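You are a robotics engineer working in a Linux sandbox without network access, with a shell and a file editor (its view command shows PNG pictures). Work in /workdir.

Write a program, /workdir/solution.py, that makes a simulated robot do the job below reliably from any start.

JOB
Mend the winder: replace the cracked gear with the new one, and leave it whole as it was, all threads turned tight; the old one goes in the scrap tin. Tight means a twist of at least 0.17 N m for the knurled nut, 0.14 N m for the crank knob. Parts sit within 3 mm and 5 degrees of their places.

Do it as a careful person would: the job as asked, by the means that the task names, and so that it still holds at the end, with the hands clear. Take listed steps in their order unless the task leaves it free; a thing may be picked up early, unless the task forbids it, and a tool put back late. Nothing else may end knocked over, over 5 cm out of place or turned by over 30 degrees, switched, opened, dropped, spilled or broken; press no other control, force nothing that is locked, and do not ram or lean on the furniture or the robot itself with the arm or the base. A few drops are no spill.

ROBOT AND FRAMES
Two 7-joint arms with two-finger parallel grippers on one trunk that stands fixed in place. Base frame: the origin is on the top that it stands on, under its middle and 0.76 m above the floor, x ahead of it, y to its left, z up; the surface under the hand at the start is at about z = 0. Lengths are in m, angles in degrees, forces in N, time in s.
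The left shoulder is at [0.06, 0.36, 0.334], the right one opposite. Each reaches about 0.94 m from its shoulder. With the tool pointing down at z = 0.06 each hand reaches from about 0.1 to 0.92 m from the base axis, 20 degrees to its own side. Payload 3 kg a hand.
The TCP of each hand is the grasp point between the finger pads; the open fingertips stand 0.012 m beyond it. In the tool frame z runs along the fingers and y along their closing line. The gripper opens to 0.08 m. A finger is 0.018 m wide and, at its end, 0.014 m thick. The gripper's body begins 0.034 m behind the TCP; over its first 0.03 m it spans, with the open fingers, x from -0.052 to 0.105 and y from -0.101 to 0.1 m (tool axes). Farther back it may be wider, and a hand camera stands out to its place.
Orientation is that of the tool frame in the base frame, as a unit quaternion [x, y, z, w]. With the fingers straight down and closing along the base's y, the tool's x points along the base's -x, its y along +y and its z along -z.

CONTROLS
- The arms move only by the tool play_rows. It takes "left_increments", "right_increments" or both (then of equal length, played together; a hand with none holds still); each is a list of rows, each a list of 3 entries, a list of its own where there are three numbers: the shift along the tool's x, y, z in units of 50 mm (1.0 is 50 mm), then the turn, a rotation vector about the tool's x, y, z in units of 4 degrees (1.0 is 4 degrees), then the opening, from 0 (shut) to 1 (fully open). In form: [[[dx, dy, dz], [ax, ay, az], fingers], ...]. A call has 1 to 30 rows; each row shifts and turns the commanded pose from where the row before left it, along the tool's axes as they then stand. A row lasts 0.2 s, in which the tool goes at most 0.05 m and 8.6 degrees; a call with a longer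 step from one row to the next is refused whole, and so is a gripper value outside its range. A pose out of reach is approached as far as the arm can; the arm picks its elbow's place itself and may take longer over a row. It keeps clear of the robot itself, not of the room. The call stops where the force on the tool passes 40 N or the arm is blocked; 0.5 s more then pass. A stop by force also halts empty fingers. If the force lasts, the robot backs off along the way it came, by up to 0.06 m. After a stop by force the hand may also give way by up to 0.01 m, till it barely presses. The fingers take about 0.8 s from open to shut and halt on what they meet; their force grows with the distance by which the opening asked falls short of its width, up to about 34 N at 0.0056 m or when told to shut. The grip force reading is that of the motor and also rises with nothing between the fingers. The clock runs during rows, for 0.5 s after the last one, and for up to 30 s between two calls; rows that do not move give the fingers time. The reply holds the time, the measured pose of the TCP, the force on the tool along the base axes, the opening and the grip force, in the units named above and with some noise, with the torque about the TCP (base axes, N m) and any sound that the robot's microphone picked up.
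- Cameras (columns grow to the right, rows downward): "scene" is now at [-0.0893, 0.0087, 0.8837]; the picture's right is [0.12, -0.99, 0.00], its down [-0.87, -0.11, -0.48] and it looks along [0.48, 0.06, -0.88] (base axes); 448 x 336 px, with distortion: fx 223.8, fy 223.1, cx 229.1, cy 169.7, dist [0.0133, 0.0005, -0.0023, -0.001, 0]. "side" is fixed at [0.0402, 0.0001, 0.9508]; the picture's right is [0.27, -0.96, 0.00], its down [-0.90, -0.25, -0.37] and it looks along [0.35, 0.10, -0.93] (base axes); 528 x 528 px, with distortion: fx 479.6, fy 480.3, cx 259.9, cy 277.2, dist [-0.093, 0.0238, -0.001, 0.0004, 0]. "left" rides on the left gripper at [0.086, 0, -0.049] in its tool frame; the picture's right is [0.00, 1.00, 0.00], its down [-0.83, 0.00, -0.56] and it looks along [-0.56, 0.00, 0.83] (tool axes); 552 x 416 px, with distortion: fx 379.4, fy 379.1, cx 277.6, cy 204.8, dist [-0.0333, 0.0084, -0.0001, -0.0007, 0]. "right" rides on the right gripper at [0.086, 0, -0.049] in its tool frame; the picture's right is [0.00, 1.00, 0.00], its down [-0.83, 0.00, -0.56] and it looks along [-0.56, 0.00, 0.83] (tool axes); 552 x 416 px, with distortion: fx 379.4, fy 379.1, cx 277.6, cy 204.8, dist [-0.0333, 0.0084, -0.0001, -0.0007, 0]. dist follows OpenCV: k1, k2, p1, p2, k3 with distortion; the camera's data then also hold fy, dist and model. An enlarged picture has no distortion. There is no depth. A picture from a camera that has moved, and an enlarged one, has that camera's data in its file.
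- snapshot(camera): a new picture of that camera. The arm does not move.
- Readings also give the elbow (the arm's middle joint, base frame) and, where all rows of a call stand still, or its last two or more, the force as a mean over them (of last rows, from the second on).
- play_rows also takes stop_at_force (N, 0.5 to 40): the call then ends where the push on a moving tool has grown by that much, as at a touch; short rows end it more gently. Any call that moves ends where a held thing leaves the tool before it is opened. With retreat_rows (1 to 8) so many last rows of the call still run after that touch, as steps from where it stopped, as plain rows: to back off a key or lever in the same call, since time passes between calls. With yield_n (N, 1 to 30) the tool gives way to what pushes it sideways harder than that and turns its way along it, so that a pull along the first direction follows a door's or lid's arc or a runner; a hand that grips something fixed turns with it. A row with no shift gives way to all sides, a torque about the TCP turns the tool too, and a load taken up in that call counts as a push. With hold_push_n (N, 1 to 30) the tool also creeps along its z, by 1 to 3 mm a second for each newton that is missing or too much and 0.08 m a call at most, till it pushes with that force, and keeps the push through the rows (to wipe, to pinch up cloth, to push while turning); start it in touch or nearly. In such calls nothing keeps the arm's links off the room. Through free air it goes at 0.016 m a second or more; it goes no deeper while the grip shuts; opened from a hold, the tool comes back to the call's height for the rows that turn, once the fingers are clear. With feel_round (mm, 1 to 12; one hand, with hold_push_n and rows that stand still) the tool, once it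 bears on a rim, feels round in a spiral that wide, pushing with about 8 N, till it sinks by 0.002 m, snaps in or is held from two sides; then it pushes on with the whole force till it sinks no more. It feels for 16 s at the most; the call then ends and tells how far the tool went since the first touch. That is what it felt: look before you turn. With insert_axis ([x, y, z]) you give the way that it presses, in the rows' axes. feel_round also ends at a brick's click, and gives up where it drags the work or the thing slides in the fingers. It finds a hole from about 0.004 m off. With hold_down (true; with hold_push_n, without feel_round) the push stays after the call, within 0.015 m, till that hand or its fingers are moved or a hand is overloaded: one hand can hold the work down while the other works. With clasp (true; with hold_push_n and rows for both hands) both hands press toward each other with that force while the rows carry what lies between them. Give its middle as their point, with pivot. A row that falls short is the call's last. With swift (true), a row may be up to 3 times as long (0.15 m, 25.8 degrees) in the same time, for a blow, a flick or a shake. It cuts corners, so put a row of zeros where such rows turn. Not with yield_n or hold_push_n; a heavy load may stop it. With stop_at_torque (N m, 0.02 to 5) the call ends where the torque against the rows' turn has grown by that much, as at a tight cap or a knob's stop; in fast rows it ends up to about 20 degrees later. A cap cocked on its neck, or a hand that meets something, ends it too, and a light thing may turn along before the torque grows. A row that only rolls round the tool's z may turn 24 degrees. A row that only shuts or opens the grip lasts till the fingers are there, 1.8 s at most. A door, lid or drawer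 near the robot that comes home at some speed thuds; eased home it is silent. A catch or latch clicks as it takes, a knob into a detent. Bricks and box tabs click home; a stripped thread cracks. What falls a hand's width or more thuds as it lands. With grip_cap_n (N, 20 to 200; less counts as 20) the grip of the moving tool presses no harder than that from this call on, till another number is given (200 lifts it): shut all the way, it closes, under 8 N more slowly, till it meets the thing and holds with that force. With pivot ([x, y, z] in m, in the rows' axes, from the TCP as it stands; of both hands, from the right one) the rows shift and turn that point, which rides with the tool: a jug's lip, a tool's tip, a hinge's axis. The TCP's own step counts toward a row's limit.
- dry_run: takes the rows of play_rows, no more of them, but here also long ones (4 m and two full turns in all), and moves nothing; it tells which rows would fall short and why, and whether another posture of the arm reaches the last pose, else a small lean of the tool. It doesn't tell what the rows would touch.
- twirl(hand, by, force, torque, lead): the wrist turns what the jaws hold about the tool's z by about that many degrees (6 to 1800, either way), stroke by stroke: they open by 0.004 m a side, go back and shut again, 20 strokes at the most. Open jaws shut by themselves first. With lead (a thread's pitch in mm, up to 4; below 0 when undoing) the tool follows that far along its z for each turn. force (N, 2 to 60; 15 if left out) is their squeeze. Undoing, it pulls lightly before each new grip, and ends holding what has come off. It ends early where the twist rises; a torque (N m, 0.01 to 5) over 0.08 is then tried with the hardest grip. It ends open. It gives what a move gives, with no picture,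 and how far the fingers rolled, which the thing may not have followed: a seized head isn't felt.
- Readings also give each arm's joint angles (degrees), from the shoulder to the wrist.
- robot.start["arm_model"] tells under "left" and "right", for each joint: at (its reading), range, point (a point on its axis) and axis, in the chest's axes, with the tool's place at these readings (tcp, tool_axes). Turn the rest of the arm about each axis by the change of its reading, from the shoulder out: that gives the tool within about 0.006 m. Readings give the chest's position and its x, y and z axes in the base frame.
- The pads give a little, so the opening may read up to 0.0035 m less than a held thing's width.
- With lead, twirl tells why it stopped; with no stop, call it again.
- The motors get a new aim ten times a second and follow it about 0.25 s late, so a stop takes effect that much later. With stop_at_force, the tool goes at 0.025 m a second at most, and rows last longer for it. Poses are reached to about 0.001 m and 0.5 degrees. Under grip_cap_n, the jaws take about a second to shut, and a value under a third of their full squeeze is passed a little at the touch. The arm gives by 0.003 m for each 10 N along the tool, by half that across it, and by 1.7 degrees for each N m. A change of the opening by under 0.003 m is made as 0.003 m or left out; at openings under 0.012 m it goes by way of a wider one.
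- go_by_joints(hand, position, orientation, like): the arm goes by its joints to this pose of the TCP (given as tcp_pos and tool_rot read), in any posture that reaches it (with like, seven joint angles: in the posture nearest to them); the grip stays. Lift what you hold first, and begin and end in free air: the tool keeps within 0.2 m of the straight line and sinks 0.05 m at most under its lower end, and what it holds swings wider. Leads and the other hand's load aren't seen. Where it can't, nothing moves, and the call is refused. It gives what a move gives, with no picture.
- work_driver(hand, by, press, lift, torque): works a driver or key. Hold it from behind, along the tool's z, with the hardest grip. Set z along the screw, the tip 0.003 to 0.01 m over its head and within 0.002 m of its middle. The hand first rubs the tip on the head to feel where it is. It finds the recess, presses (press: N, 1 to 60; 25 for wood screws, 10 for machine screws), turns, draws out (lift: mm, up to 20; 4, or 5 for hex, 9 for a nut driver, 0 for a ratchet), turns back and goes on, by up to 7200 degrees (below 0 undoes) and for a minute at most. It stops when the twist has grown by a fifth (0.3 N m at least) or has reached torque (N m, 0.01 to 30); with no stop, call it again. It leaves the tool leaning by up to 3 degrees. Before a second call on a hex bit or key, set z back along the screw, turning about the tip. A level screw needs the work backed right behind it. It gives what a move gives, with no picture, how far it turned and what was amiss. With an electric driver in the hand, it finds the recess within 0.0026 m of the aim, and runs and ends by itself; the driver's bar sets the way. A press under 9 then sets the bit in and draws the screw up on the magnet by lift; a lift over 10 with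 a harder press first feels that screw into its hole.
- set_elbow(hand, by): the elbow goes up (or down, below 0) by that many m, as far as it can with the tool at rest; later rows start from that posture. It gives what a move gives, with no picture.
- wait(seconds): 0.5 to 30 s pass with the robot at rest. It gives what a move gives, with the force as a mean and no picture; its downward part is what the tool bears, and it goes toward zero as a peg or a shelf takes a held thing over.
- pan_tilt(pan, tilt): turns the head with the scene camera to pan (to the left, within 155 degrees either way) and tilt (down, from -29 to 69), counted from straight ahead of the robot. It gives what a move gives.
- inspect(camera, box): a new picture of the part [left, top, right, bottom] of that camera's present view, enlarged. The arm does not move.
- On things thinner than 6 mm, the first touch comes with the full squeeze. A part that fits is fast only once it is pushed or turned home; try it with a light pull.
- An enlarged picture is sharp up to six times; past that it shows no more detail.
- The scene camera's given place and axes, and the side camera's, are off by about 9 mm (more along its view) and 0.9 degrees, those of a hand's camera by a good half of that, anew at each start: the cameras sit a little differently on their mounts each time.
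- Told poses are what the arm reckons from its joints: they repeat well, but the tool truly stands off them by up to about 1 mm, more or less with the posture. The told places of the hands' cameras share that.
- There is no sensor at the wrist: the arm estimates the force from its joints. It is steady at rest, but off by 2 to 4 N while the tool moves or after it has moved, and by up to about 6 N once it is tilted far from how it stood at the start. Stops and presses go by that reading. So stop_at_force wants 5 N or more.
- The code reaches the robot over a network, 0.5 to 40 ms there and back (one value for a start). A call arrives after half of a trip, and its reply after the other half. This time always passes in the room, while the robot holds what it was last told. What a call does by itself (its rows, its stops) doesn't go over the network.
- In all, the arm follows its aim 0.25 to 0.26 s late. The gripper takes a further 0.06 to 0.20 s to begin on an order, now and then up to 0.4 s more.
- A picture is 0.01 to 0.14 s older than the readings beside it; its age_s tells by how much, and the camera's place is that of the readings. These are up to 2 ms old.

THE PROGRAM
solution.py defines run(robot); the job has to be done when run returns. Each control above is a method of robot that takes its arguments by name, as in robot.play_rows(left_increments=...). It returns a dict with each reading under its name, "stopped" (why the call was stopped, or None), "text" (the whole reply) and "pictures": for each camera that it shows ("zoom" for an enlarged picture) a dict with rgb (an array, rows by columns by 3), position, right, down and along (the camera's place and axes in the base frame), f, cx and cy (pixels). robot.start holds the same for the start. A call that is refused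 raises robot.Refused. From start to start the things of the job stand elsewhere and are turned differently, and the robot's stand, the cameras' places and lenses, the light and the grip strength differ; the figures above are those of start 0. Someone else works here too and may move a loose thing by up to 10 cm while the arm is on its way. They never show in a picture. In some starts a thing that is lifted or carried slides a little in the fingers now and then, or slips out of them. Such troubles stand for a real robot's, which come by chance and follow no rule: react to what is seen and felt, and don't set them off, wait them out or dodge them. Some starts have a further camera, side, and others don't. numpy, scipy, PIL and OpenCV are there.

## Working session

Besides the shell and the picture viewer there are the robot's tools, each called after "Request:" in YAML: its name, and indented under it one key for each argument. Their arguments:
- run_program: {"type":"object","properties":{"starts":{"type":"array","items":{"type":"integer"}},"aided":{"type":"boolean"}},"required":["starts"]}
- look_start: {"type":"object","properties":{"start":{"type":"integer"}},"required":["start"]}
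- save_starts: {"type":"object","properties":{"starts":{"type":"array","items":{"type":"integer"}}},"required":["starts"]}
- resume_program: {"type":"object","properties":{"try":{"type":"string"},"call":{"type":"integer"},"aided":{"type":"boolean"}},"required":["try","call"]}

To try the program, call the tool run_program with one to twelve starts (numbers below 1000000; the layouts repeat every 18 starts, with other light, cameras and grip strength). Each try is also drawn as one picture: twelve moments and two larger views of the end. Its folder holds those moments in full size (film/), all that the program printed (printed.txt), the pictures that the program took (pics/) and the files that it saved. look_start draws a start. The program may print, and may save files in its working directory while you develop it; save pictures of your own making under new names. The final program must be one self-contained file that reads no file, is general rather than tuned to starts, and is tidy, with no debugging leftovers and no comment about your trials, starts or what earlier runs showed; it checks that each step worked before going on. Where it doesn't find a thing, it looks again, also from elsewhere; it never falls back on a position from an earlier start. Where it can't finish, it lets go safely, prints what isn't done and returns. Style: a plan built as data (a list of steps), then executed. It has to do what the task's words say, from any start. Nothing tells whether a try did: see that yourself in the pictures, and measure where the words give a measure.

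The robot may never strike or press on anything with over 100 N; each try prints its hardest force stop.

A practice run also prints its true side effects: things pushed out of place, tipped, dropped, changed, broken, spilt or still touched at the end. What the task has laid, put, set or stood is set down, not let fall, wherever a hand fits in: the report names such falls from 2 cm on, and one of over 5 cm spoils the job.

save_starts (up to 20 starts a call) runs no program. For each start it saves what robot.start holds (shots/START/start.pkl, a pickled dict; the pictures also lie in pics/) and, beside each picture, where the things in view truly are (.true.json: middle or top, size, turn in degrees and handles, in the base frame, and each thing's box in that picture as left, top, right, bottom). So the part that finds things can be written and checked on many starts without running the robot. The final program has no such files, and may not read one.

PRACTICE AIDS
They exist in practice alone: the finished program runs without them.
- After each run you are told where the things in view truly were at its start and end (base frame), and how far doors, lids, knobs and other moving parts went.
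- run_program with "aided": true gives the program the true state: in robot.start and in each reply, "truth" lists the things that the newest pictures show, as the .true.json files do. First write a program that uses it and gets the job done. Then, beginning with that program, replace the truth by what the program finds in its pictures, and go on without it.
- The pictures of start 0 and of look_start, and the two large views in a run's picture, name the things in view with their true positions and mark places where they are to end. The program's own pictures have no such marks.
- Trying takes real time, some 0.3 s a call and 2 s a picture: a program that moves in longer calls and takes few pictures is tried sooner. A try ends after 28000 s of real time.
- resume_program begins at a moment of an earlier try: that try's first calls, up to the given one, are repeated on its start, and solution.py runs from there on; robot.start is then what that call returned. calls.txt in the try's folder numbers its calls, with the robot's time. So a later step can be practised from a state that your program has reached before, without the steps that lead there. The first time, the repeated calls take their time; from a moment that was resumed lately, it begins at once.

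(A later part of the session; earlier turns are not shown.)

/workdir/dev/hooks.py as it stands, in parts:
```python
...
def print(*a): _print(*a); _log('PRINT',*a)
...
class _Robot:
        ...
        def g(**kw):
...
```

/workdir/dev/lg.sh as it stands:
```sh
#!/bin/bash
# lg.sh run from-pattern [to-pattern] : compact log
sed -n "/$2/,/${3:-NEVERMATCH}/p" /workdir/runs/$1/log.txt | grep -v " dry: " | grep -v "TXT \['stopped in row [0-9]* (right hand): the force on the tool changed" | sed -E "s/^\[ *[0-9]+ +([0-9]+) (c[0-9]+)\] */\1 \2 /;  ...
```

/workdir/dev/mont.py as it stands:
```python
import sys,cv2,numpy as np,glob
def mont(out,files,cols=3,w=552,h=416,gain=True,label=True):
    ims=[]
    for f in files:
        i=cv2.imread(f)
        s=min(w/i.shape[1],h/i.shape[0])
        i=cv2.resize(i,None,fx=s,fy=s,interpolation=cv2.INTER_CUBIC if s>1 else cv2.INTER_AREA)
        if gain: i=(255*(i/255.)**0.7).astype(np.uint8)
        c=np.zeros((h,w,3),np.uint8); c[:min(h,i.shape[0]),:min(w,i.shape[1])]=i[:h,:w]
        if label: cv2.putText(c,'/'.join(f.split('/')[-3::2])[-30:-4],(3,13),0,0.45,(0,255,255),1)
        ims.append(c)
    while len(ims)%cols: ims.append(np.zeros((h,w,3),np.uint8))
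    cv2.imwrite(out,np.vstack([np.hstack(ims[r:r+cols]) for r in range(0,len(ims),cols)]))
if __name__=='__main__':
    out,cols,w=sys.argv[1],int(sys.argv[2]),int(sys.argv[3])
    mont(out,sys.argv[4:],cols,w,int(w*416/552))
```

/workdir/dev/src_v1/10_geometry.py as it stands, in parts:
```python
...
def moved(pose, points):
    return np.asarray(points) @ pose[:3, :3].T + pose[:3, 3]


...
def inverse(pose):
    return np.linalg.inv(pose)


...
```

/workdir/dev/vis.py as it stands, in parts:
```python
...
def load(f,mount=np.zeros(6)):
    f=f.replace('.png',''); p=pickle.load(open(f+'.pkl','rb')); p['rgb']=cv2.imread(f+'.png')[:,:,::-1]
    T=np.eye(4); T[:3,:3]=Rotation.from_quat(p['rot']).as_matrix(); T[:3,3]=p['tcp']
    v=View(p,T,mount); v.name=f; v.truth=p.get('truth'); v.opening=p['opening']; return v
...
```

```bash
cd /workdir && for s in 1 2 3 4 6 9 10 12 13 15 16 17; do echo "== $s: $(grep -c SLID runs/021_start$s/log.txt) slid; rubs $(grep -c 'play 29 ' runs/021_start$s/log.txt)"; grep -B1 SLID runs/021_start$s/log.txt | grep -v '^--' | sed -E 's/^\[[^]]*\] *//; s/ +/ /g; s/TRUE.*//' | paste - - | cut -c1-150; done; W=200 dev/lg.sh 021_start15 "STEP 18" "STEP 19" | tail -22
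```

```text
== 1: 5 slid; rubs 1
020_hand_knob sup 0.92 shift [1.33 0.09 0.36] turn [-0.08 0.35 0. ] 	SLID knob unmoved 0.40
024_hand_crank sup 0.95 shift [0.72 0.38 0.18] turn [ 0.04 0.1 -0.38] 	SLID crank unmoved 0.57
028_hand_right_nut sup 0.91 shift [1.62 0.58 0.11] turn [-0.09 0.16 -0. ] 	SLID right nut unmoved 0.24
032_hand_left_nut sup 0.95 shift [ 0.27 -0.88 -0.16] turn [0.14 0.12 0. ] 	SLID left nut unmoved 0.36
070_hand_crank sup 0.92 shift [-0.88 -0.63 -0.4 ] turn [ 0.12 -0.23 0.37] 	SLID crank unmoved 0.50
== 2: 5 slid; rubs 6
020_hand_knob sup 0.97 shift [ 0.02 -1.1 -0.15] turn [-0.04 0.16 0. ] 	SLID knob unmoved 0.63
024_hand_crank sup 0.94 shift [-0.88 -1.08 0.08] turn [ 0.09 0.2 -0.48] 	SLID crank unmoved 0.42
028_hand_right_nut sup 0.99 shift [-0.32 -1.25 -0.06] turn [0.11 0.07 0. ] 	SLID right nut unmoved 0.61
032_hand_left_nut sup 0.99 shift [-0.99 0.15 0.22] turn [-0.05 0. 0. ] 	SLID left nut unmoved 0.58
070_hand_crank sup 0.97 shift [-0.02 0.96 -0.29] turn [-0.03 -0.14 0.37] 	SLID crank unmoved 0.55
== 3: 5 slid; rubs 3
020_hand_knob sup 0.88 shift [ 0.66 -2.34 -1.67] turn [ 2.41 -1. 0. ] 	SLID knob unmoved 0.42
024_hand_crank sup 0.95 shift [ 0.56 -0.23 0.56] turn [-0.07 0.22 -0.18] 	SLID crank unmoved 0.48
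028_hand_right_nut sup 0.96 shift [ 1.25 -0.44 0.24] turn [-0.18 0.26 -0. ] 	SLID right nut unmoved 0.53
032_hand_left_nut sup 0.95 shift [ 0. -0.83 -0.14] turn [0.16 0.19 0. ] 	SLID left nut unmoved 0.45
070_hand_crank sup 0.98 shift [-1.69 -0.14 -0.35] turn [ 0.37 -0.02 -0.08] 	SLID crank unmoved 0.44
== 4: 5 slid; rubs 2
020_hand_knob sup 0.98 shift [ 0.81 -0.85 0.4 ] turn [-0.03 -0.11 0. ] 	SLID knob unmoved 0.57
024_hand_crank sup 0.97 shift [ 0.93 -1.18 -0.3 ] turn [ 0.04 0.08 -0.34] 	SLID crank unmoved 0.41
028_hand_right_nut sup 0.98 shift [ 0.59 -0.84 -0.24] turn [0.04 0. 0. ] 	SLID right nut unmoved 0.55
032_hand_left_nut sup 0.98 shift [-0.8 -0.55 0.06] turn [-0.04 -0.01 0. ] 	SLID left nut unmoved 0.65
070_hand_crank sup 0.98 shift [-1.08 1.08 0.11] turn [ 0.07 -0.08 0.43] 	SLID crank unmoved 0.42
== 6: 1 slid; rubs 0
020_hand_knob sup 0.79 shift [1.81 3.4 3.5 ] turn [-3.83 2.09 -0. ] 	SLID knob unmoved 0.36
== 9: 6 slid; rubs 4
020_hand_knob sup 0.95 shift [ 0.3 1.28 -0.32] turn [0.11 0.03 0. ] 	SLID knob unmoved 0.36
024_hand_crank sup 0.99 shift [ 0.18 1.21 -0.06] turn [ 0.26 -0.12 0.1 ] 	SLID crank unmoved 0.38
028_hand_right_nut sup 0.97 shift [ 0.36 1.51 -0.15] turn [ 0.2 -0. -0. ] 	SLID right nut unmoved 0.32
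032_hand_left_nut sup 0.97 shift [1.16 0.21 0.15] turn [-0.14 -0.06 0. ] 	SLID left nut unmoved 0.47
036_hand_plate sup 0.99 shift [ 0.42 -0.22 -0.29] turn [ 0.18 -4.79 0.06] 	SLID plate unmoved 0.83
070_hand_crank sup 0.92 shift [-0.26 -1.4 0.36] turn [-0.2 -0.09 0.11] 	SLID crank unmoved 0.18
== 10: 3 slid; rubs 1
023_hand_knob sup 0.97 shift [-0.97 -0.4 -0.15] turn [-0.12 0.33 0. ] 	SLID knob unmoved 0.59
027_hand_crank sup 0.94 shift [-0.78 -1.09 -0.3 ] turn [ 1.35 -1.62 3.83] 	SLID crank unmoved 0.48
031_hand_right_nut sup 0.99 shift [-1.25 -0.19 0.13] turn [0.02 0.16 0. ] 	SLID right nut unmoved 0.49
== 12: 6 slid; rubs 1
020_hand_knob sup 0.96 shift [-1.03 0.75 -0.26] turn [-0.07 0.03 0. ] 	SLID knob unmoved 0.40
024_hand_crank sup 0.96 shift [-0.68 1. -0.22] turn [ 0.13 -0.04 0.06] 	SLID crank unmoved 0.34
028_hand_right_nut sup 0.98 shift [-0.94 0.69 -0.03] turn [-0.12 -0.06 -0. ] 	SLID right nut unmoved 0.43
032_hand_left_nut sup 0.99 shift [0.83 0.57 0.01] turn [-0.01 0.08 0. ] 	SLID left nut unmoved 0.61
041_hand_cracked_gear sup 0.88 shift [-0.24 0.31 -0.85] turn [-0.1 0.07 -0.04] 	SLID cracked gear unmoved 0.59
070_hand_crank sup 0.95 shift [ 0.42 -0.72 -0.05] turn [-0. -0.09 0.11] 	SLID crank unmoved 0.45
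== 13: 3 slid; rubs 1
020_hand_knob sup 0.94 shift [ 0.47 -0.82 -0.15] turn [-0.09 -0.02 0. ] 	SLID knob unmoved 0.50
024_hand_crank sup 0.97 shift [ 0.59 -0.97 -0.11] turn [ 0.1 0.05 -0.38] 	SLID crank unmoved 0.39
032_hand_left_nut sup 0.95 shift [-0.78 -0.55 0.12] turn [-0.02 0.05 -0. ] 	SLID left nut unmoved 0.71
== 15: 7 slid; rubs 2
020_hand_knob sup 0.90 shift [-0.74 0.66 -5.24] turn [ 0.81 -0.1 -0. ] 	SLID knob unmoved 0.37
024_hand_crank sup 0.98 shift [-0.24 1.06 -0.45] turn [ 0.15 -0.18 -0.13] 	SLID crank unmoved 0.50
028_hand_right_nut sup 1.00 shift [-0.22 0.98 -0.31] turn [ 0.15 -0.06 0. ] 	SLID right nut unmoved 0.41
032_hand_left_nut sup 0.99 shift [ 0.6 0.62 -0.16] turn [-0.29 0.02 -0. ] 	SLID left nut unmoved 0.82
051_hand_plate sup 0.99 shift [ 0.09 0.12 -3.72] turn [-0.18 -0.3 0.04] 	SLID plate unmoved 0.15
070_hand_crank sup 0.94 shift [ 0.07 -1.59 -0.07] turn [ 0.05 0.11 -0.26] 	SLID crank unmoved 0.41
075_hand_knob sup 0.91 shift [-0.09 -0.9 -0.9 ] turn [ 0.52 0.01 -0. ] 	SLID knob unmoved 0.81
== 16: 4 slid; rubs 1
020_hand_knob sup 0.96 shift [ 0.85 0.03 -0.17] turn [0.06 0. 0. ] 	SLID knob unmoved 0.53
028_hand_right_nut sup 0.97 shift [ 0.84 -0.06 -2.73] turn [-0.17 -0.09 0. ] 	SLID right nut unmoved 0.44
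032_hand_left_nut sup 0.99 shift [ 0.56 -0.99 -0.14] turn [-0.23 -0.01 0. ] 	SLID left nut unmoved 0.58
070_hand_crank sup 0.96 shift [-1. -0.32 -0.36] turn [-0.05 0.03 -0.14] 	SLID crank unmoved 0.62
== 17: 3 slid; rubs 2
020_hand_knob sup 0.95 shift [-1.02 -0.48 0.34] turn [-0.24 0.1 0. ] 	SLID knob unmoved 0.46
024_hand_crank sup 0.93 shift [-1.13 -0.52 0.29] turn [-0.12 -0.01 -0.55] 	SLID crank unmoved 0.25
028_hand_right_nut sup 0.98 shift [-1.02 -0.65 0.26] turn [-0.22 0.06 0. ] 	SLID right nut unmoved 0.45
776 c386 067_large_gear OK sup [0.82, 0.8] [353.6 26.5 23.4] y0.6 d [-0.1 -0.2 -0.2] y0.2 l0.1 base d [-0.2 -0.1 -0.] y0.2 TRUE [0.354, 0.027, 0.047] y-89.0 t0 [0.024, 0.069]
786 c390 play 36 at [479.2 -18.6 76.4 0.6 -0.2] e [-0.3 -0.2 -0.2 0. -0.2] F [-1.1 -2.6 -1.7] Mz -0.07 op 0.0418 0.0 J [92. -51. 6.]
786 c391 068_crank OK sup [0.99] [479.4 -19.2 7.8] y112.6 l2.4 d [-0.7 -0. -0.] y0.0 l0.1 base d [0. 0. 0.] y-0.0 TRUE [0.502, -0.009, 0.032] y23.0 t2 [0.006, 0.057]
790 c393 play 15 sf8 at [479.8 -19.2 16.9 0.7 -0.2] e [0. -0.1 0.3 0.1 -0.2] F [-0.3 -2. 0.6] Mz 0.07 op 0.0418 0.1 J [86. -43. 1.]
791 c394 play 1 cap200 at [479.7 -19. 16.8 0.7 0.1] e [-0.1 0.1 0.2 0.1 0.1] F [-0.9 -2.7 0.5] Mz -0.05 op 0.0304 39.5 J [86. -43. 2.]
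791 c395 069_hand_crank sup 0.98 shift [-0.91 0.45 0.24] turn [-0.3 -0.04 1.42] TRUE [0.502, -0.009, 0.032] y24.0 t2 [0.006, 0.057]
792 c396 play 2 sf15 at [479.3 -19.5 27.2 0.7 0.2] e [-0.5 -0.4 0.6 0.1 0.2] F [-0.9 -1.7 -2.4] Mz -0.04 op 0.0304 39.7 J [87. -44. 2.]
801 c399 play 40 at [353.3 27.1 100.6 248.6 -2.2] e [-0.2 0.5 -0.1 -0.4 -0.1] F [-2. -3.3 -1.2] Mz 0.06 op 0.0304 40.0 J [68. -14. -200.]
801 c400 070_hand_crank sup 0.94 shift [0.07 -1.59 -0.07] turn [0.05 0.11 -0.26] TRUE [0.354, 0.003, 0.116] y-88.0 t1 [0.092, 0.141]
801 c400 SLID crank unmoved 0.41
805 c401 play 19 sf6 at [353.4 28.6 76.1 249. -2.2] e [0.1 0.4 15.1 -0.2 -0.1] F [-3.2 -4.2 -0.2] Mz -0.02 op 0.0304 39.9 J [67. -13. -201.]
811 c402 play 29 at [353.3 29. 75.8 249. -2.] e [-0.1 0.3 0.9 0. 0.3] F [-1.9 -2.3 -1.] Mz -0.01 op 0.0302 40.3 J [66. -12. -201.]
813 c403 play 9 sf6 at [353.6 28.4 75.3 249.6 -2.] e [0.3 0.2 14.3 0.4 0.1] F [-1.9 -3. -2.3] Mz 0.03 op 0.0302 40.0 J [65. -11. -201.]
813 c404 play 1 at [353.5 28.3 77.2 249.5 -2.] e [-0.1 -0.1 -0.1 -0.1 -0.] F [-2.9 -2.6 -3.7] Mz 0.0 op 0.0302 40.0 J [65. -11. -201.]
815 c405 play 11 sf6 at [353.8 28.5 75.1 249. -1.9] e [0.5 0.3 14.1 -0.2 0.2] F [-1.7 -1.7 -3.3] Mz 0.04 op 0.0302 39.8 J [65. -11. -201.]
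821 c406 play 29 at [353.3 28.5 74.1 248.8 -2.] e [-0.5 -0. 0.2 -0.2 -0.1] F [-0.5 -2.5 -2.2] Mz 0.1 op 0.0302 40.1 J [64. -10. -200.]
824 c407 play 9 sf6 at [353.2 28. 64.6 249.4 -2.4] e [-0.1 -0.2 3.6 0.2 -0.3] F [-1.4 -3. -0.5] Mz -0.11 op 0.0302 40.1 J [63. -9. -200.]
826 c408 play 5 at [352.7 27.3 124.8 249.4 -2.4] e [-0.5 -0.7 0.2 0. 0.] F [-0.5 -3.3 -1.7] Mz 0.0 op 0.0422 0.1 J [63. -10. -198.]
826 c409 071_crank NOT SEEN sup [0.44] [353.6 26.5 55.9] y2.2 d [-0. 0. 0.] y-0.0 base d [0. 0. 0.] y-0.0 TRUE [0.356, 0.002, 0.08] y-83.0 t3 [0.054, 0.106]
826 c409 PRINT put on crank: the crank is not seen in its place
829 c410 play 13 sf15 at [353.4 27.4 184.7 249.4 -2.4] e [0.2 -0.6 0.1 0. 0.] F [-2.6 -1.8 -0.4] Mz -0.03 op 0.0502 0.0 J [63. -10. -196.]
829 c410 === STEP 19 put on knob
```

```bash
cd /workdir && cat > dev/t8.py <<'E'
exec(open('/workdir/dev/vis.py').read())
import sys
for run in sys.argv[1:]:
  print(run)
  for f in sorted(glob.glob(f'runs/{run}/*hand*.pkl'))[:10]:
    p=pickle.load(open(f,'rb')); rel=inverse(p['tool'])@p['told']; fit=inverse(p['tool'])@p['fits'][-1][1][0]
    T=p['tool']; yaw=np.degrees(np.arctan2(-T[0,1],T[1,1]))
    print(f[-24:-4].rjust(22),'yaw %4.0f'%yaw,'cam',(rel[:3,3]*1000).round(2),'part in tool',(fit[:3,3]*1000).round(2),'box f %.0f'%p['focal'][0])
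E
python3 dev/t8.py 021_start1 021_start9
```

```text
021_start1
  start1/015_hand_cone yaw   -0 cam [ 86.9    0.12 -49.2 ] part in tool [ 1.21 -1.06 77.09] box f 490
  start1/016_hand_cone yaw   -0 cam [ 86.6    0.23 -49.3 ] part in tool [ 0.95 -0.91 76.88] box f 487
  start1/019_hand_knob yaw -120 cam [ 85.83  -0.97 -49.12] part in tool [-0.61 -0.92 14.28] box f 1029
  start1/020_hand_knob yaw   -0 cam [ 86.71   0.4  -49.3 ] part in tool [ 0.13  0.18 13.91] box f 1126
  tart1/023_hand_crank yaw -110 cam [ 85.71  -0.64 -49.3 ] part in tool [-0.03 -1.   16.34] box f 890
  tart1/024_hand_crank yaw    0 cam [ 86.4   -0.06 -49.37] part in tool [ 0.57 -0.46 16.14] box f 922
  1/027_hand_right_nut yaw -120 cam [ 85.79  -0.68 -49.38] part in tool [-0.8  -0.91 15.14] box f 1096
  1/028_hand_right_nut yaw    0 cam [ 87.     0.45 -49.17] part in tool [ 0.5   0.21 15.02] box f 1226
  t1/031_hand_left_nut yaw   69 cam [ 86.01   0.84 -49.54] part in tool [ 1.51  0.42 15.6 ] box f 1180
  t1/032_hand_left_nut yaw    0 cam [ 86.72   0.05 -49.6 ] part in tool [ 2.26 -0.14 15.61] box f 1257
021_start9
  start9/015_hand_cone yaw   -0 cam [ 86.3   -0.52 -49.05] part in tool [ 1.75 -0.28 78.17] box f 492
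  start9/016_hand_cone yaw    0 cam [ 86.7   -0.52 -49.22] part in tool [ 2.11 -0.26 77.93] box f 491
  start9/019_hand_knob yaw -120 cam [ 85.38  -0.17 -49.36] part in tool [ 0.12 -0.01 13.66] box f 1030
  start9/020_hand_knob yaw   -0 cam [ 86.4   -0.35 -49.1 ] part in tool [ 1.38 -0.39 14.  ] box f 1110
  tart9/023_hand_crank yaw -111 cam [ 85.58  -0.43 -49.  ] part in tool [ 0.61 -0.59 15.52] box f 787
  tart9/024_hand_crank yaw    0 cam [ 86.57  -0.9  -49.26] part in tool [ 1.8  -0.89 15.52] box f 791
  9/027_hand_right_nut yaw -120 cam [ 85.31  -0.3  -48.87] part in tool [-1.06 -0.18 14.99] box f 1030
  9/028_hand_right_nut yaw    0 cam [ 86.5   -0.6  -48.95] part in tool [ 0.42 -0.63 15.15] box f 1134
  t9/031_hand_left_nut yaw   70 cam [ 86.73   0.27 -49.07] part in tool [ 2.58  0.41 14.53] box f 1050
  t9/032_hand_left_nut yaw   -1 cam [ 86.27  -0.69 -49.11] part in tool [ 1.96 -0.6  14.51] box f 1087
```

```bash
cd /workdir && cat > dev/t8.py <<'E'
exec(open('/workdir/dev/vis.py').read())
import sys
for run in sys.argv[1:]:
  rows=[]
  for f in sorted(glob.glob(f'runs/{run}/0*.pkl')):
    p=pickle.load(open(f,'rb')); T=p['tool']; yaw=np.degrees(np.arctan2(-T[0,1],T[1,1]))
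    rows.append(np.r_[yaw,T[:3,3]*1000,(p['told'][:3,3]-moved(T,(0.086,0,-0.049)))*1000])
  rows=np.array(rows); print(run,len(rows),'mean',rows[:,4:].mean(0).round(2),'sd',rows[:,4:].std(0).round(2))
  if run==sys.argv[1]:
    for r in rows[::3]: print(r[:4].round(),r[4:].round(2))
E
python3 dev/t8.py 021_start1 021_start9 021_start2 021_start3 021_start4 021_start12 021_start15; python3 - <<'E'
import pickle,numpy as np
for s in (1,9,2):
    d=pickle.load(open(f'/workdir/shots/{s}/start.pkl','rb')); print(np.array(d['pictures']['right']['position'])-d['right_tcp_pos'],d['right_tool_rot'],{k:v for k,v in d['pictures']['right'].items() if k!='rgb'})
E
```

```text
021_start1 83 mean [-0.76  0.14  0.23] sd [0.14 0.16 0.18]
[  0. 321.  81. 265.] [-0.8   0.2   0.03]
[-160.  304.   48.  134.] [-0.71  0.13 -0.13]
[ 70. 304.  48. 134.] [-0.6   0.3   0.28]
[  90.  341. -117.  244.] [-0.87  0.33  0.39]
[ -0. 244. -70.  95.] [-0.6   0.22  0.1 ]
[ -0. 435. 271. 116.] [-0.6   0.23  0.3 ]
[-120.  304.  130.   94.] [-0.92  0.33  0.12]
[-112.  305.  130.  133.] [-0.73  0.23  0.4 ]
[  0. 427.  81.  83.] [-0.94  0.07  0.41]
[  0. 418.   7.  52.] [-1.    0.45  0.17]
[ 69. 303. 310.  80.] [-0.83  0.18  0.53]
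[ 90. 303. 179. 119.] [-0.77  0.06  0.46]
[ 90. 201. 179.  81.] [-0.83  0.19 -0.06]
[ 90. 303. 201.  49.] [-0.7   0.04  0.44]
[ 90. 304. 201. 110.] [-0.71  0.24 -0.06]
[ 90. 304. 200.  82.] [-0.61  0.07  0.12]
[ 90. 200. 180.  80.] [-0.83  0.07  0.42]
[ 90. 303. 179. 118.] [-0.7  -0.01  0.14]
[  0. 439. 137.  22.] [-0.46  0.24  0.15]
[ 15. 301. 311. 136.] [-0.67  0.03  0.36]
[  0. 419.   6.  82.] [-0.8  -0.11  0.37]
[  0. 303.  47. 135.] [-0.5   0.11  0.06]
[-112.  303.  129.  132.] [-0.89  0.02  0.35]
[-108.  302.  129.  107.] [-0.82  0.03  0.41]
[  0. 455.   5.  81.] [-0.6   0.31  0.19]
[  1. 303. 129. 147.] [-0.91 -0.13  0.38]
[  0. 301. 244. 195.] [-1.    0.09 -0.07]
[  0. 302. 243. 158.] [-0.7  -0.2  -0.07]
021_start9 83 mean [-0.38 -0.56  0.16] sd [0.18 0.17 0.17]
021_start2 83 mean [0.48 0.58 0.21] sd [0.14 0.16 0.16]
021_start3 83 mean [-0.56  0.56  0.22] sd [0.15 0.17 0.15]
021_start4 83 mean [-0.12  0.73  0.17] sd [0.16 0.18 0.17]
021_start12 83 mean [ 0.13 -0.66  0.15] sd [0.16 0.16 0.15]
021_start15 89 mean [-0.1  -0.63  0.12] sd [0.15 0.17 0.15]
[-0.0866  0.      0.0493] [0.0, 1.0, 0.0, -0.001] {'position': array([ 0.5249, -0.0434,  0.3592]), 'right': array([-4.e-04,  1.e+00, -4.e-04]), 'down': array([8.269e-01, 5.000e-04, 5.625e-01]), 'along': array([ 5.625e-01, -2.000e-04, -8.269e-01]), 'f': 379.4, 'cx': 277.6, 'cy': 204.8, 'fy': 379.1, 'dist': array([-0.0333,  0.0084, -0.0001, -0.0007,  0.    ]), 'model': 'radial', 'age_s': 0.126}
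[-0.0866 -0.0008  0.0494] [0.0, 1.0, 0.0, 0.0] {'position': array([ 0.5233, -0.0102,  0.37  ]), 'right': array([-8.e-04,  1.e+00, -2.e-03]), 'down': array([0.8274, 0.0017, 0.5616]), 'along': array([ 0.5616, -0.0012, -0.8274]), 'f': 379.4, 'cx': 277.6, 'cy': 204.8, 'fy': 379.1, 'dist': array([-0.0333,  0.0084, -0.0001, -0.0007,  0.    ]), 'model': 'radial', 'age_s': 0.031}
[-0.0855  0.0005  0.0493] [-0.001, 1.0, 0.0, 0.0] {'position': array([ 0.4776, -0.1312,  0.4225]), 'right': array([-5.e-04,  1.e+00, -8.e-04]), 'down': array([8.265e-01, 8.000e-04, 5.629e-01]), 'along': array([ 5.629e-01, -4.000e-04, -8.265e-01]), 'f': 379.4, 'cx': 277.6, 'cy': 204.8, 'fy': 379.1, 'dist': array([-0.0333,  0.0084, -0.0001, -0.0007,  0.    ]), 'model': 'radial', 'age_s': 0.102}
```

```bash
cd /workdir && cat > dev/t8.py <<'E'
exec(open('/workdir/dev/vis.py').read())
import sys
a=np.arctan2(0.5625,0.8268); N=np.array([[0,1,0],[-np.cos(a),0,-np.sin(a)],[-np.sin(a),0,np.cos(a)]]).T
for run in sys.argv[1:]:
  rows=[]
  for f in sorted(glob.glob(f'runs/{run}/0*.pkl')):
    p=pickle.load(open(f,'rb')); T=p['tool']; yaw=np.degrees(np.arctan2(-T[0,1],T[1,1]))
    rows.append(np.r_[yaw,p['focal'][0],p['centre'],Rotation.from_matrix(p['told'][:3,:3]@(T[:3,:3]@N).T).as_rotvec(degrees=True)])
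  rows=np.array(rows); print(run,len(rows),'mean',rows[:,4:].mean(0).round(3),'sd',rows[:,4:].std(0).round(3))
  if run==sys.argv[1]:
    for r in rows[::9]: print(r[:4].round(),r[4:].round(2))
E
python3 dev/t8.py 021_start1 021_start9 021_start2; ls runs/021_start1/pics | head -5; cat runs/021_start1/pics/$(ls runs/021_start1/pics | grep json | sed -n 5p) | head -40; grep -n "inspect" dev/lib1.py dev/lib0.py | head
```

```text
021_start1 83 mean [ 0.    -0.051 -0.022] sd [0.046 0.042 0.042]
[  0. 371. 277. 205.] [ 0.04 -0.12  0.03]
[ 90. 371. 277. 205.] [-0.08 -0.03  0.03]
[-120. 1029.  349. -164.] [-0.03 -0.17  0.03]
[   0. 1226.  371. -218.] [-0.04 -0.06 -0.04]
[ 90. 371. 277. 205.] [ 0.07 -0.08 -0.04]
[ 90. 827. 332.   4.] [-0.05 -0.05 -0.05]
[   0. 1246.  366. -218.] [ 0.01 -0.08 -0.03]
[   0. 1147.  338.  197.] [-0.02 -0.11 -0.03]
[   0. 1098.  327.  192.] [-0.   -0.08 -0.13]
[  0. 491. 305. 138.] [ 0.01 -0.05  0.03]
021_start9 83 mean [-0.091  0.06  -0.001] sd [0.046 0.044 0.048]
021_start2 83 mean [-0.036 -0.008 -0.031] sd [0.046 0.037 0.046]
000_left.json
000_left.png
000_right.json
000_right.png
000_scene.json
{"position": [0.2339, 0.0815, 0.3141], "right": [-0.0006, 1.0, -0.0013], "down": [0.8268, 0.0012, 0.5626], "along": [0.5626, -0.0008, -0.8268], "f": 370.8, "cx": 277.0, "cy": 205.2, "age_s": 0.105}dev/lib1.py:68:    return A.r.inspect(camera=A.h, box=[int(u-h),int(v-h),int(u+h),int(v+h)])
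dev/lib0.py:57:    return robot.inspect(camera=arm.h, box=[int(u-h),int(v-h),int(u+h),int(v+h)])
```

```bash
cd /workdir && python3 dev/mont.py /tmp/m.png 3 552 runs/021_start6/019_hand_knob.jpg runs/021_start6/020_hand_knob.jpg runs/021_start15/020_hand_knob.jpg runs/021_start17/038_tin.jpg runs/021_start17/042_cracked_gear.jpg runs/021_start15/071_crank.jpg; grep -h "_tin " runs/021_start*/log.txt | sed -E 's/^\[[^]]*\] *//; s/ +/ /g; s/base d.*TRUE/T/' | cut -c1-130
```

```text
010_scan_tin [('[395.2 -92.2 7. ] y-0.3', 0.59), ('[424.7 10.5 7.8] y-0.0', 0.53), ('[564.1 -1.8 7.7] y-0.1', 0.53), ('[ 186.2 -22
011_tin OK sup [0.71] [395.3 -96.4 6.6] y0.0 l0.0 d [ 0.1 -4.2 -0.4] y0.3 l0.0 T [0.395, -0.095, 0.012] y-90.0 tNone None 2.8s
038_tin OK sup [0.78] [395.1 -96.6 5.9] y0.0 l0.0 d [-0.2 -0.3 -0.7] y0.0 l0.0 T [0.395, -0.095, 0.012] y-90.0 tNone None 1.2s
010_scan_tin [('[ 346.4 -124.9 8.5] y0.1', 0.66), ('[ 346.8 -125.6 8.1] y1.5', 0.57), ('[446.3 -95.1 7.3] y0.7', 0.57), ('[ 446.4 
011_tin NOT SEEN sup [0.54] [ 346.4 -124.9 8.5] y0.1 l0.0 d [ 0. -0. 0.] y-0.0 l0.0 T [0.445, -0.095, 0.012] y-90.0 tNone None 1.6
012_tin NOT SEEN sup [0.5] [ 346.8 -125.6 8.1] y1.5 l0.0 d [-0. 0. 0.] y0.0 l0.0 T [0.445, -0.095, 0.012] y-90.0 tNone None 1.8s
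013_scan_tin [('[446.7 -97.3 8.1] y0.5', 0.81), ('[468.8 169. 8.1] y0.1', 0.63), ('[346.6 -61. 8.3] y-0.1', 0.6), ('[245.4 120.1 8
014_tin OK sup [0.94] [446.4 -95.2 8.3] y0.1 l0.0 d [-0.3 2.1 0.2] y-0.4 l0.0 T [0.445, -0.095, 0.012] y-90.0 tNone None 1.1s
010_scan_tin [('[ 445.8 -195.1 7.1] y0.2', 0.77), ('[ 345.8 -225.1 7.8] y-0.2', 0.68), ('[ 606.2 -136.1 7.8] y1.0', 0.65), ('[ 237
011_tin OK sup [0.66] [ 445.9 -194.4 7. ] y0.1 l0.0 d [ 0.1 0.7 -0.1] y-0.1 l0.0 T [0.445, -0.195, 0.012] y-90.0 tNone None 3.5s
038_tin OK sup [0.85] [ 446.1 -197.2 6. ] y-0.0 l0.0 d [ 0.2 -2.8 -1. ] y-0.1 l0.0 T [0.445, -0.196, 0.012] y-90.0 tNone None 2.0s
010_scan_tin [('[ 445.6 -194.1 7.8] y0.3', 0.76), ('[463.6 -88.5 8.5] y-0.5', 0.73), ('[ 345.7 -224.4 8. ] y-0.2', 0.67), ('[ 539.
011_tin OK sup [0.94] [ 445.4 -194.4 9.1] y-0.0 l0.0 d [-0.2 -0.3 1.3] y-0.3 l0.0 T [0.445, -0.195, 0.012] y-90.0 tNone None 1.7s
038_tin OK sup [0.93] [ 445.5 -194.2 9. ] y-0.0 l0.0 d [ 0. 0.2 -0.1] y-0.0 l0.0 T [0.445, -0.195, 0.012] y-90.0 tNone None 1.1s
010_scan_tin [('[ 445.6 -192.9 7.8] y-0.3', 0.7), ('[ 345.8 -225.2 7.5] y0.0', 0.66), ('[493.9 -90.2 7.8] y-0.2', 0.66), ('[ 237.6
011_tin OK sup [0.94] [ 445.3 -195.6 8.4] y0.1 l0.0 d [-0.3 -2.7 0.6] y0.4 l0.0 T [0.445, -0.195, 0.012] y-90.0 tNone None 3.9s
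038_tin OK sup [0.94] [ 445.2 -196.4 8.6] y0.0 l0.0 d [-0.1 -0.8 0.1] y-0.1 l0.0 T [0.445, -0.196, 0.012] y-90.0 tNone None 1.5s
010_scan_tin [('[444.9 -94.9 7.2] y0.3', 0.85), ('[462.3 10.4 8. ] y-0.1', 0.79), ('[ 344.8 -124.7 8.1] y-0.1', 0.72), ('[ 445. -1
011_tin OK sup [0.84] [445.2 -94.8 8.3] y0.0 l0.0 d [0.3 0.1 1. ] y-0.3 l0.0 T [0.445, -0.095, 0.012] y-90.0 tNone None 3.9s
038_tin OK sup [0.96] [444.7 -94.8 8.6] y0.1 l0.0 d [-0.6 -0. 0.3] y0.1 l0.0 T [0.445, -0.095, 0.012] y-90.0 tNone None 1.1s
010_scan_tin [('[ 447.2 -244. 6.1] y0.3', 0.71), ('[ 347.6 -273.2 7.4] y-0.3', 0.56), ('[ 238.2 -374. 7.6] y-0.2', 0.52), ('[ 475.
011_tin OK sup [0.67] [ 451.1 -245.9 5.9] y-0.3 l0.0 d [ 3.9 -2. -0.2] y-0.6 l0.0 T [0.445, -0.245, 0.012] y-90.0 tNone None 4.1s
038_tin OK sup [0.82] [ 451. -245.4 5.4] y-0.3 l0.0 d [-0.1 0.5 -0.5] y0.0 l0.0 T [0.445, -0.245, 0.012] y-90.0 tNone None 1.1s
071_tin OK sup [0.69] [ 451. -245.5 5.1] y-0.3 l0.0 d [-0. -0.1 -0.3] y-0.0 l0.0 T [0.445, -0.245, 0.012] y-90.0 tNone None 1.3s
073_tin NOT SEEN sup [0.59] [ 451. -245.5 5.1] y-0.3 l0.0 d [0. 0. 0.] y-0.0 l0.0 T [0.445, -0.245, 0.012] y-90.0 tNone None 1.2s
074_scan_tin [('[ 447.6 -243.3 5.7] y-0.2', 0.84), ('[ 237.8 -373.8 7.6] y-0.3', 0.58), ('[228.1 -85.3 7.6] y0.4', 0.52), ('[ 447.
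075_tin OK sup [0.7] [ 451.9 -245.4 4.5] y-0.2 l0.0 d [ 4.3 -2.1 -1.2] y-0.0 l0.0 T [0.445, -0.245, 0.012] y-90.0 tNone None 1.1s
078_tin OK sup [0.88] [ 451.5 -244.4 3. ] y-0.3 l0.0 d [-0.4 1. -1.5] y-0.1 l0.0 T [0.445, -0.245, 0.012] y-90.0 tNone None 1.0s
010_scan_tin [('[ 446.2 -144. 7.3] y0.2', 0.72), ('[ 346.4 -173.9 8.2] y-0.1', 0.7), ('[ 346.4 -173.9 8.2] y-0.1', 0.7), ('[ 446.1
011_tin OK sup [0.86] [ 447.5 -145.5 6. ] y-0.0 l0.0 d [ 1.3 -1.5 -1.3] y-0.2 l0.0 T [0.445, -0.145, 0.012] y-90.0 tNone None 1.8s
038_tin OK sup [0.88] [ 447.8 -144.8 6. ] y-0.1 l0.0 d [ 0.3 0.7 -0. ] y-0.0 l0.0 T [0.445, -0.144, 0.012] y-90.0 tNone None 1.0s
010_scan_tin [('[ 445.1 -193.6 6.7] y-0.1', 0.83), ('[ 237.3 -324.7 8.1] y0.1', 0.66), ('[599.6 -71.1 8.3] y22.3', 0.37), ('[ 539.
011_tin OK sup [0.82] [ 445.7 -193. 6.8] y-0.1 l0.0 d [0.6 0.6 0.1] y-0.0 l0.0 T [0.445, -0.195, 0.012] y-90.0 tNone None 4.4s
038_tin OK sup [0.68] [ 448.1 -192.5 6.6] y-0.3 l0.0 d [ 2.3 0.6 -0.2] y-0.1 l0.0 T [0.445, -0.195, 0.012] y-90.0 tNone None 1.2s
010_scan_tin [('[395.9 -94.1 8. ] y-0.0', 0.71), ('[ 295.8 -123.8 8.5] y-0.3', 0.67), ('[426.3 11.4 8.5] y-0.1', 0.64), ('[ 186.9 
011_tin OK sup [0.96] [395.6 -94.1 9.3] y-0.1 l0.0 d [-0.3 -0. 1.2] y-0.1 l0.0 T [0.395, -0.095, 0.012] y-90.0 tNone None 3.4s
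038_tin OK sup [0.95] [395.3 -93.6 9.1] y-0.2 l0.0 d [-0.3 0.5 -0.2] y-0.1 l0.0 T [0.395, -0.095, 0.012] y-90.0 tNone None 1.1s
010_scan_tin [('[444.7 -95. 7.7] y0.0', 0.69), ('[171.9 93.3 8.4] y1.3', 0.65), ('[ 236.8 -225.7 8.4] y-0.2', 0.63), ('[ 345.2 -12
011_tin OK sup [0.84] [445.2 -94.8 8.4] y-0.1 l0.0 d [0.6 0.2 0.7] y-0.1 l0.0 T [0.445, -0.095, 0.012] y-90.0 tNone None 3.2s
010_scan_tin [('[444.6 -95.9 7.4] y0.2', 0.76), ('[602.6 -28.5 8. ] y-0.3', 0.62), ('[494.3 9.7 7.9] y-0.3', 0.55), ('[605.1 7.9 8
011_tin OK sup [0.87] [445.4 -94.4 6.4] y-0.0 l0.0 d [ 0.8 1.4 -1. ] y-0.2 l0.0 T [0.445, -0.095, 0.012] y-90.0 tNone None 4.0s
038_tin OK sup [0.82] [444.6 -97.5 6.6] y0.0 l0.0 d [-0.7 -3.1 0.3] y0.0 l0.0 T [0.445, -0.096, 0.012] y-90.0 tNone None 1.3s
```

View /tmp/m.png

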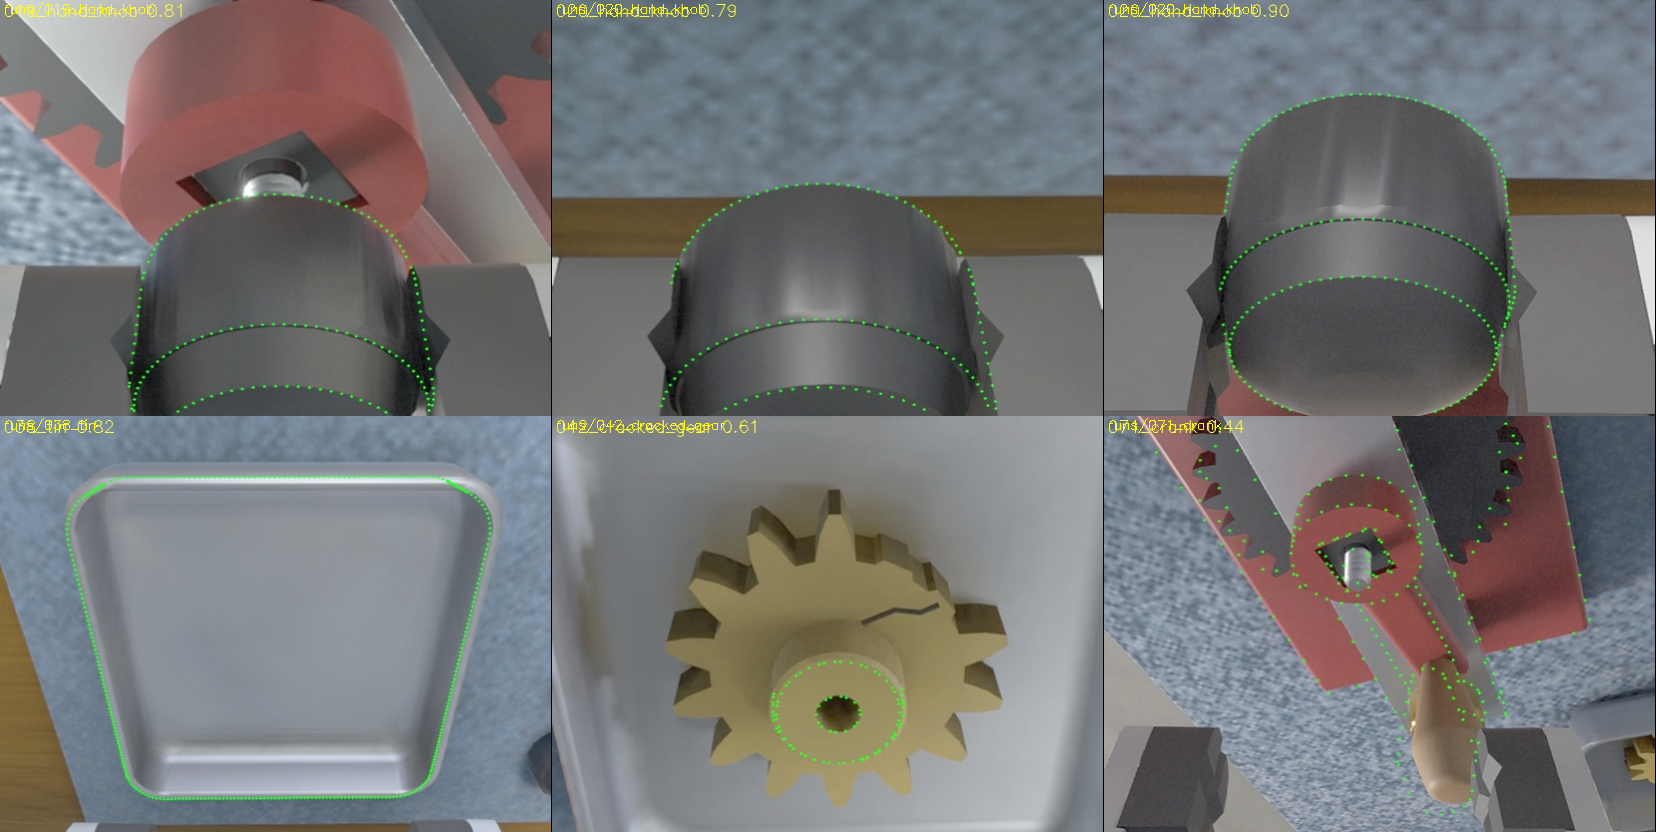

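```bash
cd /workdir && python3 - <<'E'
import json,glob
for s in range(36):
    T={}
    for f in glob.glob(f'shots/{s}/pics/*.true.json'):
        d=json.load(open(f)); d=d if isinstance(d,list) else d.get('things',d)
        for t in d: T[t['name']]=t
    p=T['bridge plate']['centre']; g=T['new gear']; c=g['centre']
    print(s,p[:2],'gear',round(c[0]-p[0],3),round(c[1]-p[1],3),g['yaw'],end=' | ' if s%3<2 else '\n')
E
for r in runs/019_start* runs/021_start*; do echo $r $(grep -m1 -E "[0-9]_new_gear OK" $r/log.txt | grep -o "TRUE.*t0") $(grep -E "^.{0,30}[0-9]_new_gear" $r/log.txt | sed -n 2p | grep -o "TRUE.*t0"); done; tail -3 runs/021_start10/calls.txt; grep -n -E "^18[5-9] |^19[01] " runs/021_start10/calls.txt
```

```text
0 [0.355, 0.18] gear -0.06 -0.25 -90.0 | 1 [0.305, 0.18] gear -0.06 -0.25 -90.0 | 2 [0.355, 0.13] gear -0.06 -0.25 -90.0
3 [0.355, 0.08] gear -0.06 -0.25 -90.0 | 4 [0.305, 0.18] gear -0.06 -0.25 -90.0 | 5 [0.355, 0.13] gear -0.06 -0.25 -90.0
6 [0.355, 0.18] gear -0.06 -0.25 -90.0 | 7 [0.305, 0.13] gear -0.137 -0.254 7.0 | 8 [0.305, 0.13] gear -0.06 -0.25 -90.0
9 [0.355, 0.18] gear -0.06 -0.25 -90.0 | 10 [0.355, 0.18] gear -0.06 -0.25 -90.0 | 11 [0.305, 0.13] gear -0.06 -0.25 -90.0
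12 [0.355, 0.08] gear -0.06 -0.25 -90.0 | 13 [0.355, 0.08] gear -0.06 -0.25 -90.0 | 14 [0.355, 0.08] gear -0.138 -0.236 2.0
15 [0.355, 0.08] gear -0.06 -0.25 -90.0 | 16 [0.355, 0.18] gear -0.06 -0.25 -90.0 | 17 [0.355, 0.03] gear -0.06 -0.25 -90.0
18 [0.355, 0.18] gear -0.06 -0.25 -90.0 | 19 [0.305, 0.18] gear -0.06 -0.25 -90.0 | 20 [0.355, 0.13] gear -0.06 -0.25 -90.0
21 [0.355, 0.08] gear -0.06 -0.25 -90.0 | 22 [0.305, 0.18] gear -0.06 -0.25 -90.0 | 23 [0.355, 0.13] gear -0.06 -0.25 -90.0
24 [0.355, 0.18] gear -0.06 -0.25 -90.0 | 25 [0.305, 0.13] gear -0.137 -0.254 7.0 | 26 [0.305, 0.13] gear -0.06 -0.25 -90.0
27 [0.355, 0.18] gear -0.06 -0.25 -90.0 | 28 [0.355, 0.18] gear -0.06 -0.25 -90.0 | 29 [0.305, 0.13] gear -0.06 -0.25 -90.0
30 [0.355, 0.08] gear -0.06 -0.25 -90.0 | 31 [0.355, 0.08] gear -0.06 -0.25 -90.0 | 32 [0.355, 0.08] gear -0.138 -0.236 2.0
33 [0.355, 0.08] gear -0.06 -0.25 -90.0 | 34 [0.355, 0.18] gear -0.06 -0.25 -90.0 | 35 [0.355, 0.03] gear -0.06 -0.25 -90.0
runs/019_start0 TRUE [0.295, -0.07, 0.018] y-90.0 t0 TRUE [0.295, -0.071, 0.018] y-90.0 t0
runs/019_start11 TRUE [0.245, -0.12, 0.018] y-90.0 t0 TRUE [0.245, -0.119, 0.018] y-90.0 t0
runs/019_start14 TRUE [0.217, -0.156, 0.018] y2.0 t0 TRUE [0.216, -0.156, 0.018] y2.0 t0
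runs/019_start5 TRUE [0.295, -0.12, 0.018] y-90.0 t0 TRUE [0.295, -0.119, 0.018] y-90.0 t0
runs/019_start7 TRUE [0.168, -0.124, 0.018] y7.0 t0
runs/019_start8 TRUE [0.245, -0.12, 0.018] y-90.0 t0 TRUE [0.245, -0.121, 0.018] y-90.0 t0
runs/021_start1 TRUE [0.245, -0.07, 0.018] y-90.0 t0 TRUE [0.245, -0.07, 0.018] y-90.0 t0
runs/021_start10 TRUE [0.295, -0.07, 0.018] y-90.0 t0
runs/021_start12 TRUE [0.295, -0.17, 0.018] y-90.0 t0 TRUE [0.295, -0.171, 0.018] y-90.0 t0
runs/021_start13 TRUE [0.295, -0.17, 0.018] y-90.0 t0 TRUE [0.295, -0.17, 0.018] y-90.0 t0
runs/021_start15 TRUE [0.295, -0.17, 0.018] y-90.0 t0 TRUE [0.295, -0.171, 0.018] y-90.0 t0
runs/021_start16 TRUE [0.295, -0.07, 0.018] y-90.0 t0 TRUE [0.295, -0.07, 0.018] y-90.0 t0
runs/021_start17 TRUE [0.295, -0.22, 0.018] y-90.0 t0
runs/021_start2 TRUE [0.295, -0.12, 0.018] y-90.0 t0 TRUE [0.295, -0.119, 0.018] y-90.0 t0
runs/021_start3 TRUE [0.295, -0.17, 0.018] y-90.0 t0 TRUE [0.295, -0.169, 0.018] y-90.0 t0
runs/021_start4 TRUE [0.245, -0.07, 0.018] y-90.0 t0 TRUE [0.245, -0.07, 0.018] y-90.0 t0
runs/021_start6 TRUE [0.295, -0.07, 0.018] y-90.0 t0
runs/021_start9 TRUE [0.295, -0.07, 0.018] y-90.0 t0 TRUE [0.295, -0.071, 0.018] y-90.0 t0
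1352 998.5 s dry_run
1353 998.6 s dry_run
1354 998.6 s dry_run
185:185 374.9 s inspect
186:186 376.2 s play_rows
187:187 377.4 s play_rows
188:188 377.9 s dry_run
189:189 378.0 s dry_run
190:190 380.2 s play_rows
191:191 383.6 s play_rows
```

View /workdir/runs/021_start10/035_scan_left_nut.jpg

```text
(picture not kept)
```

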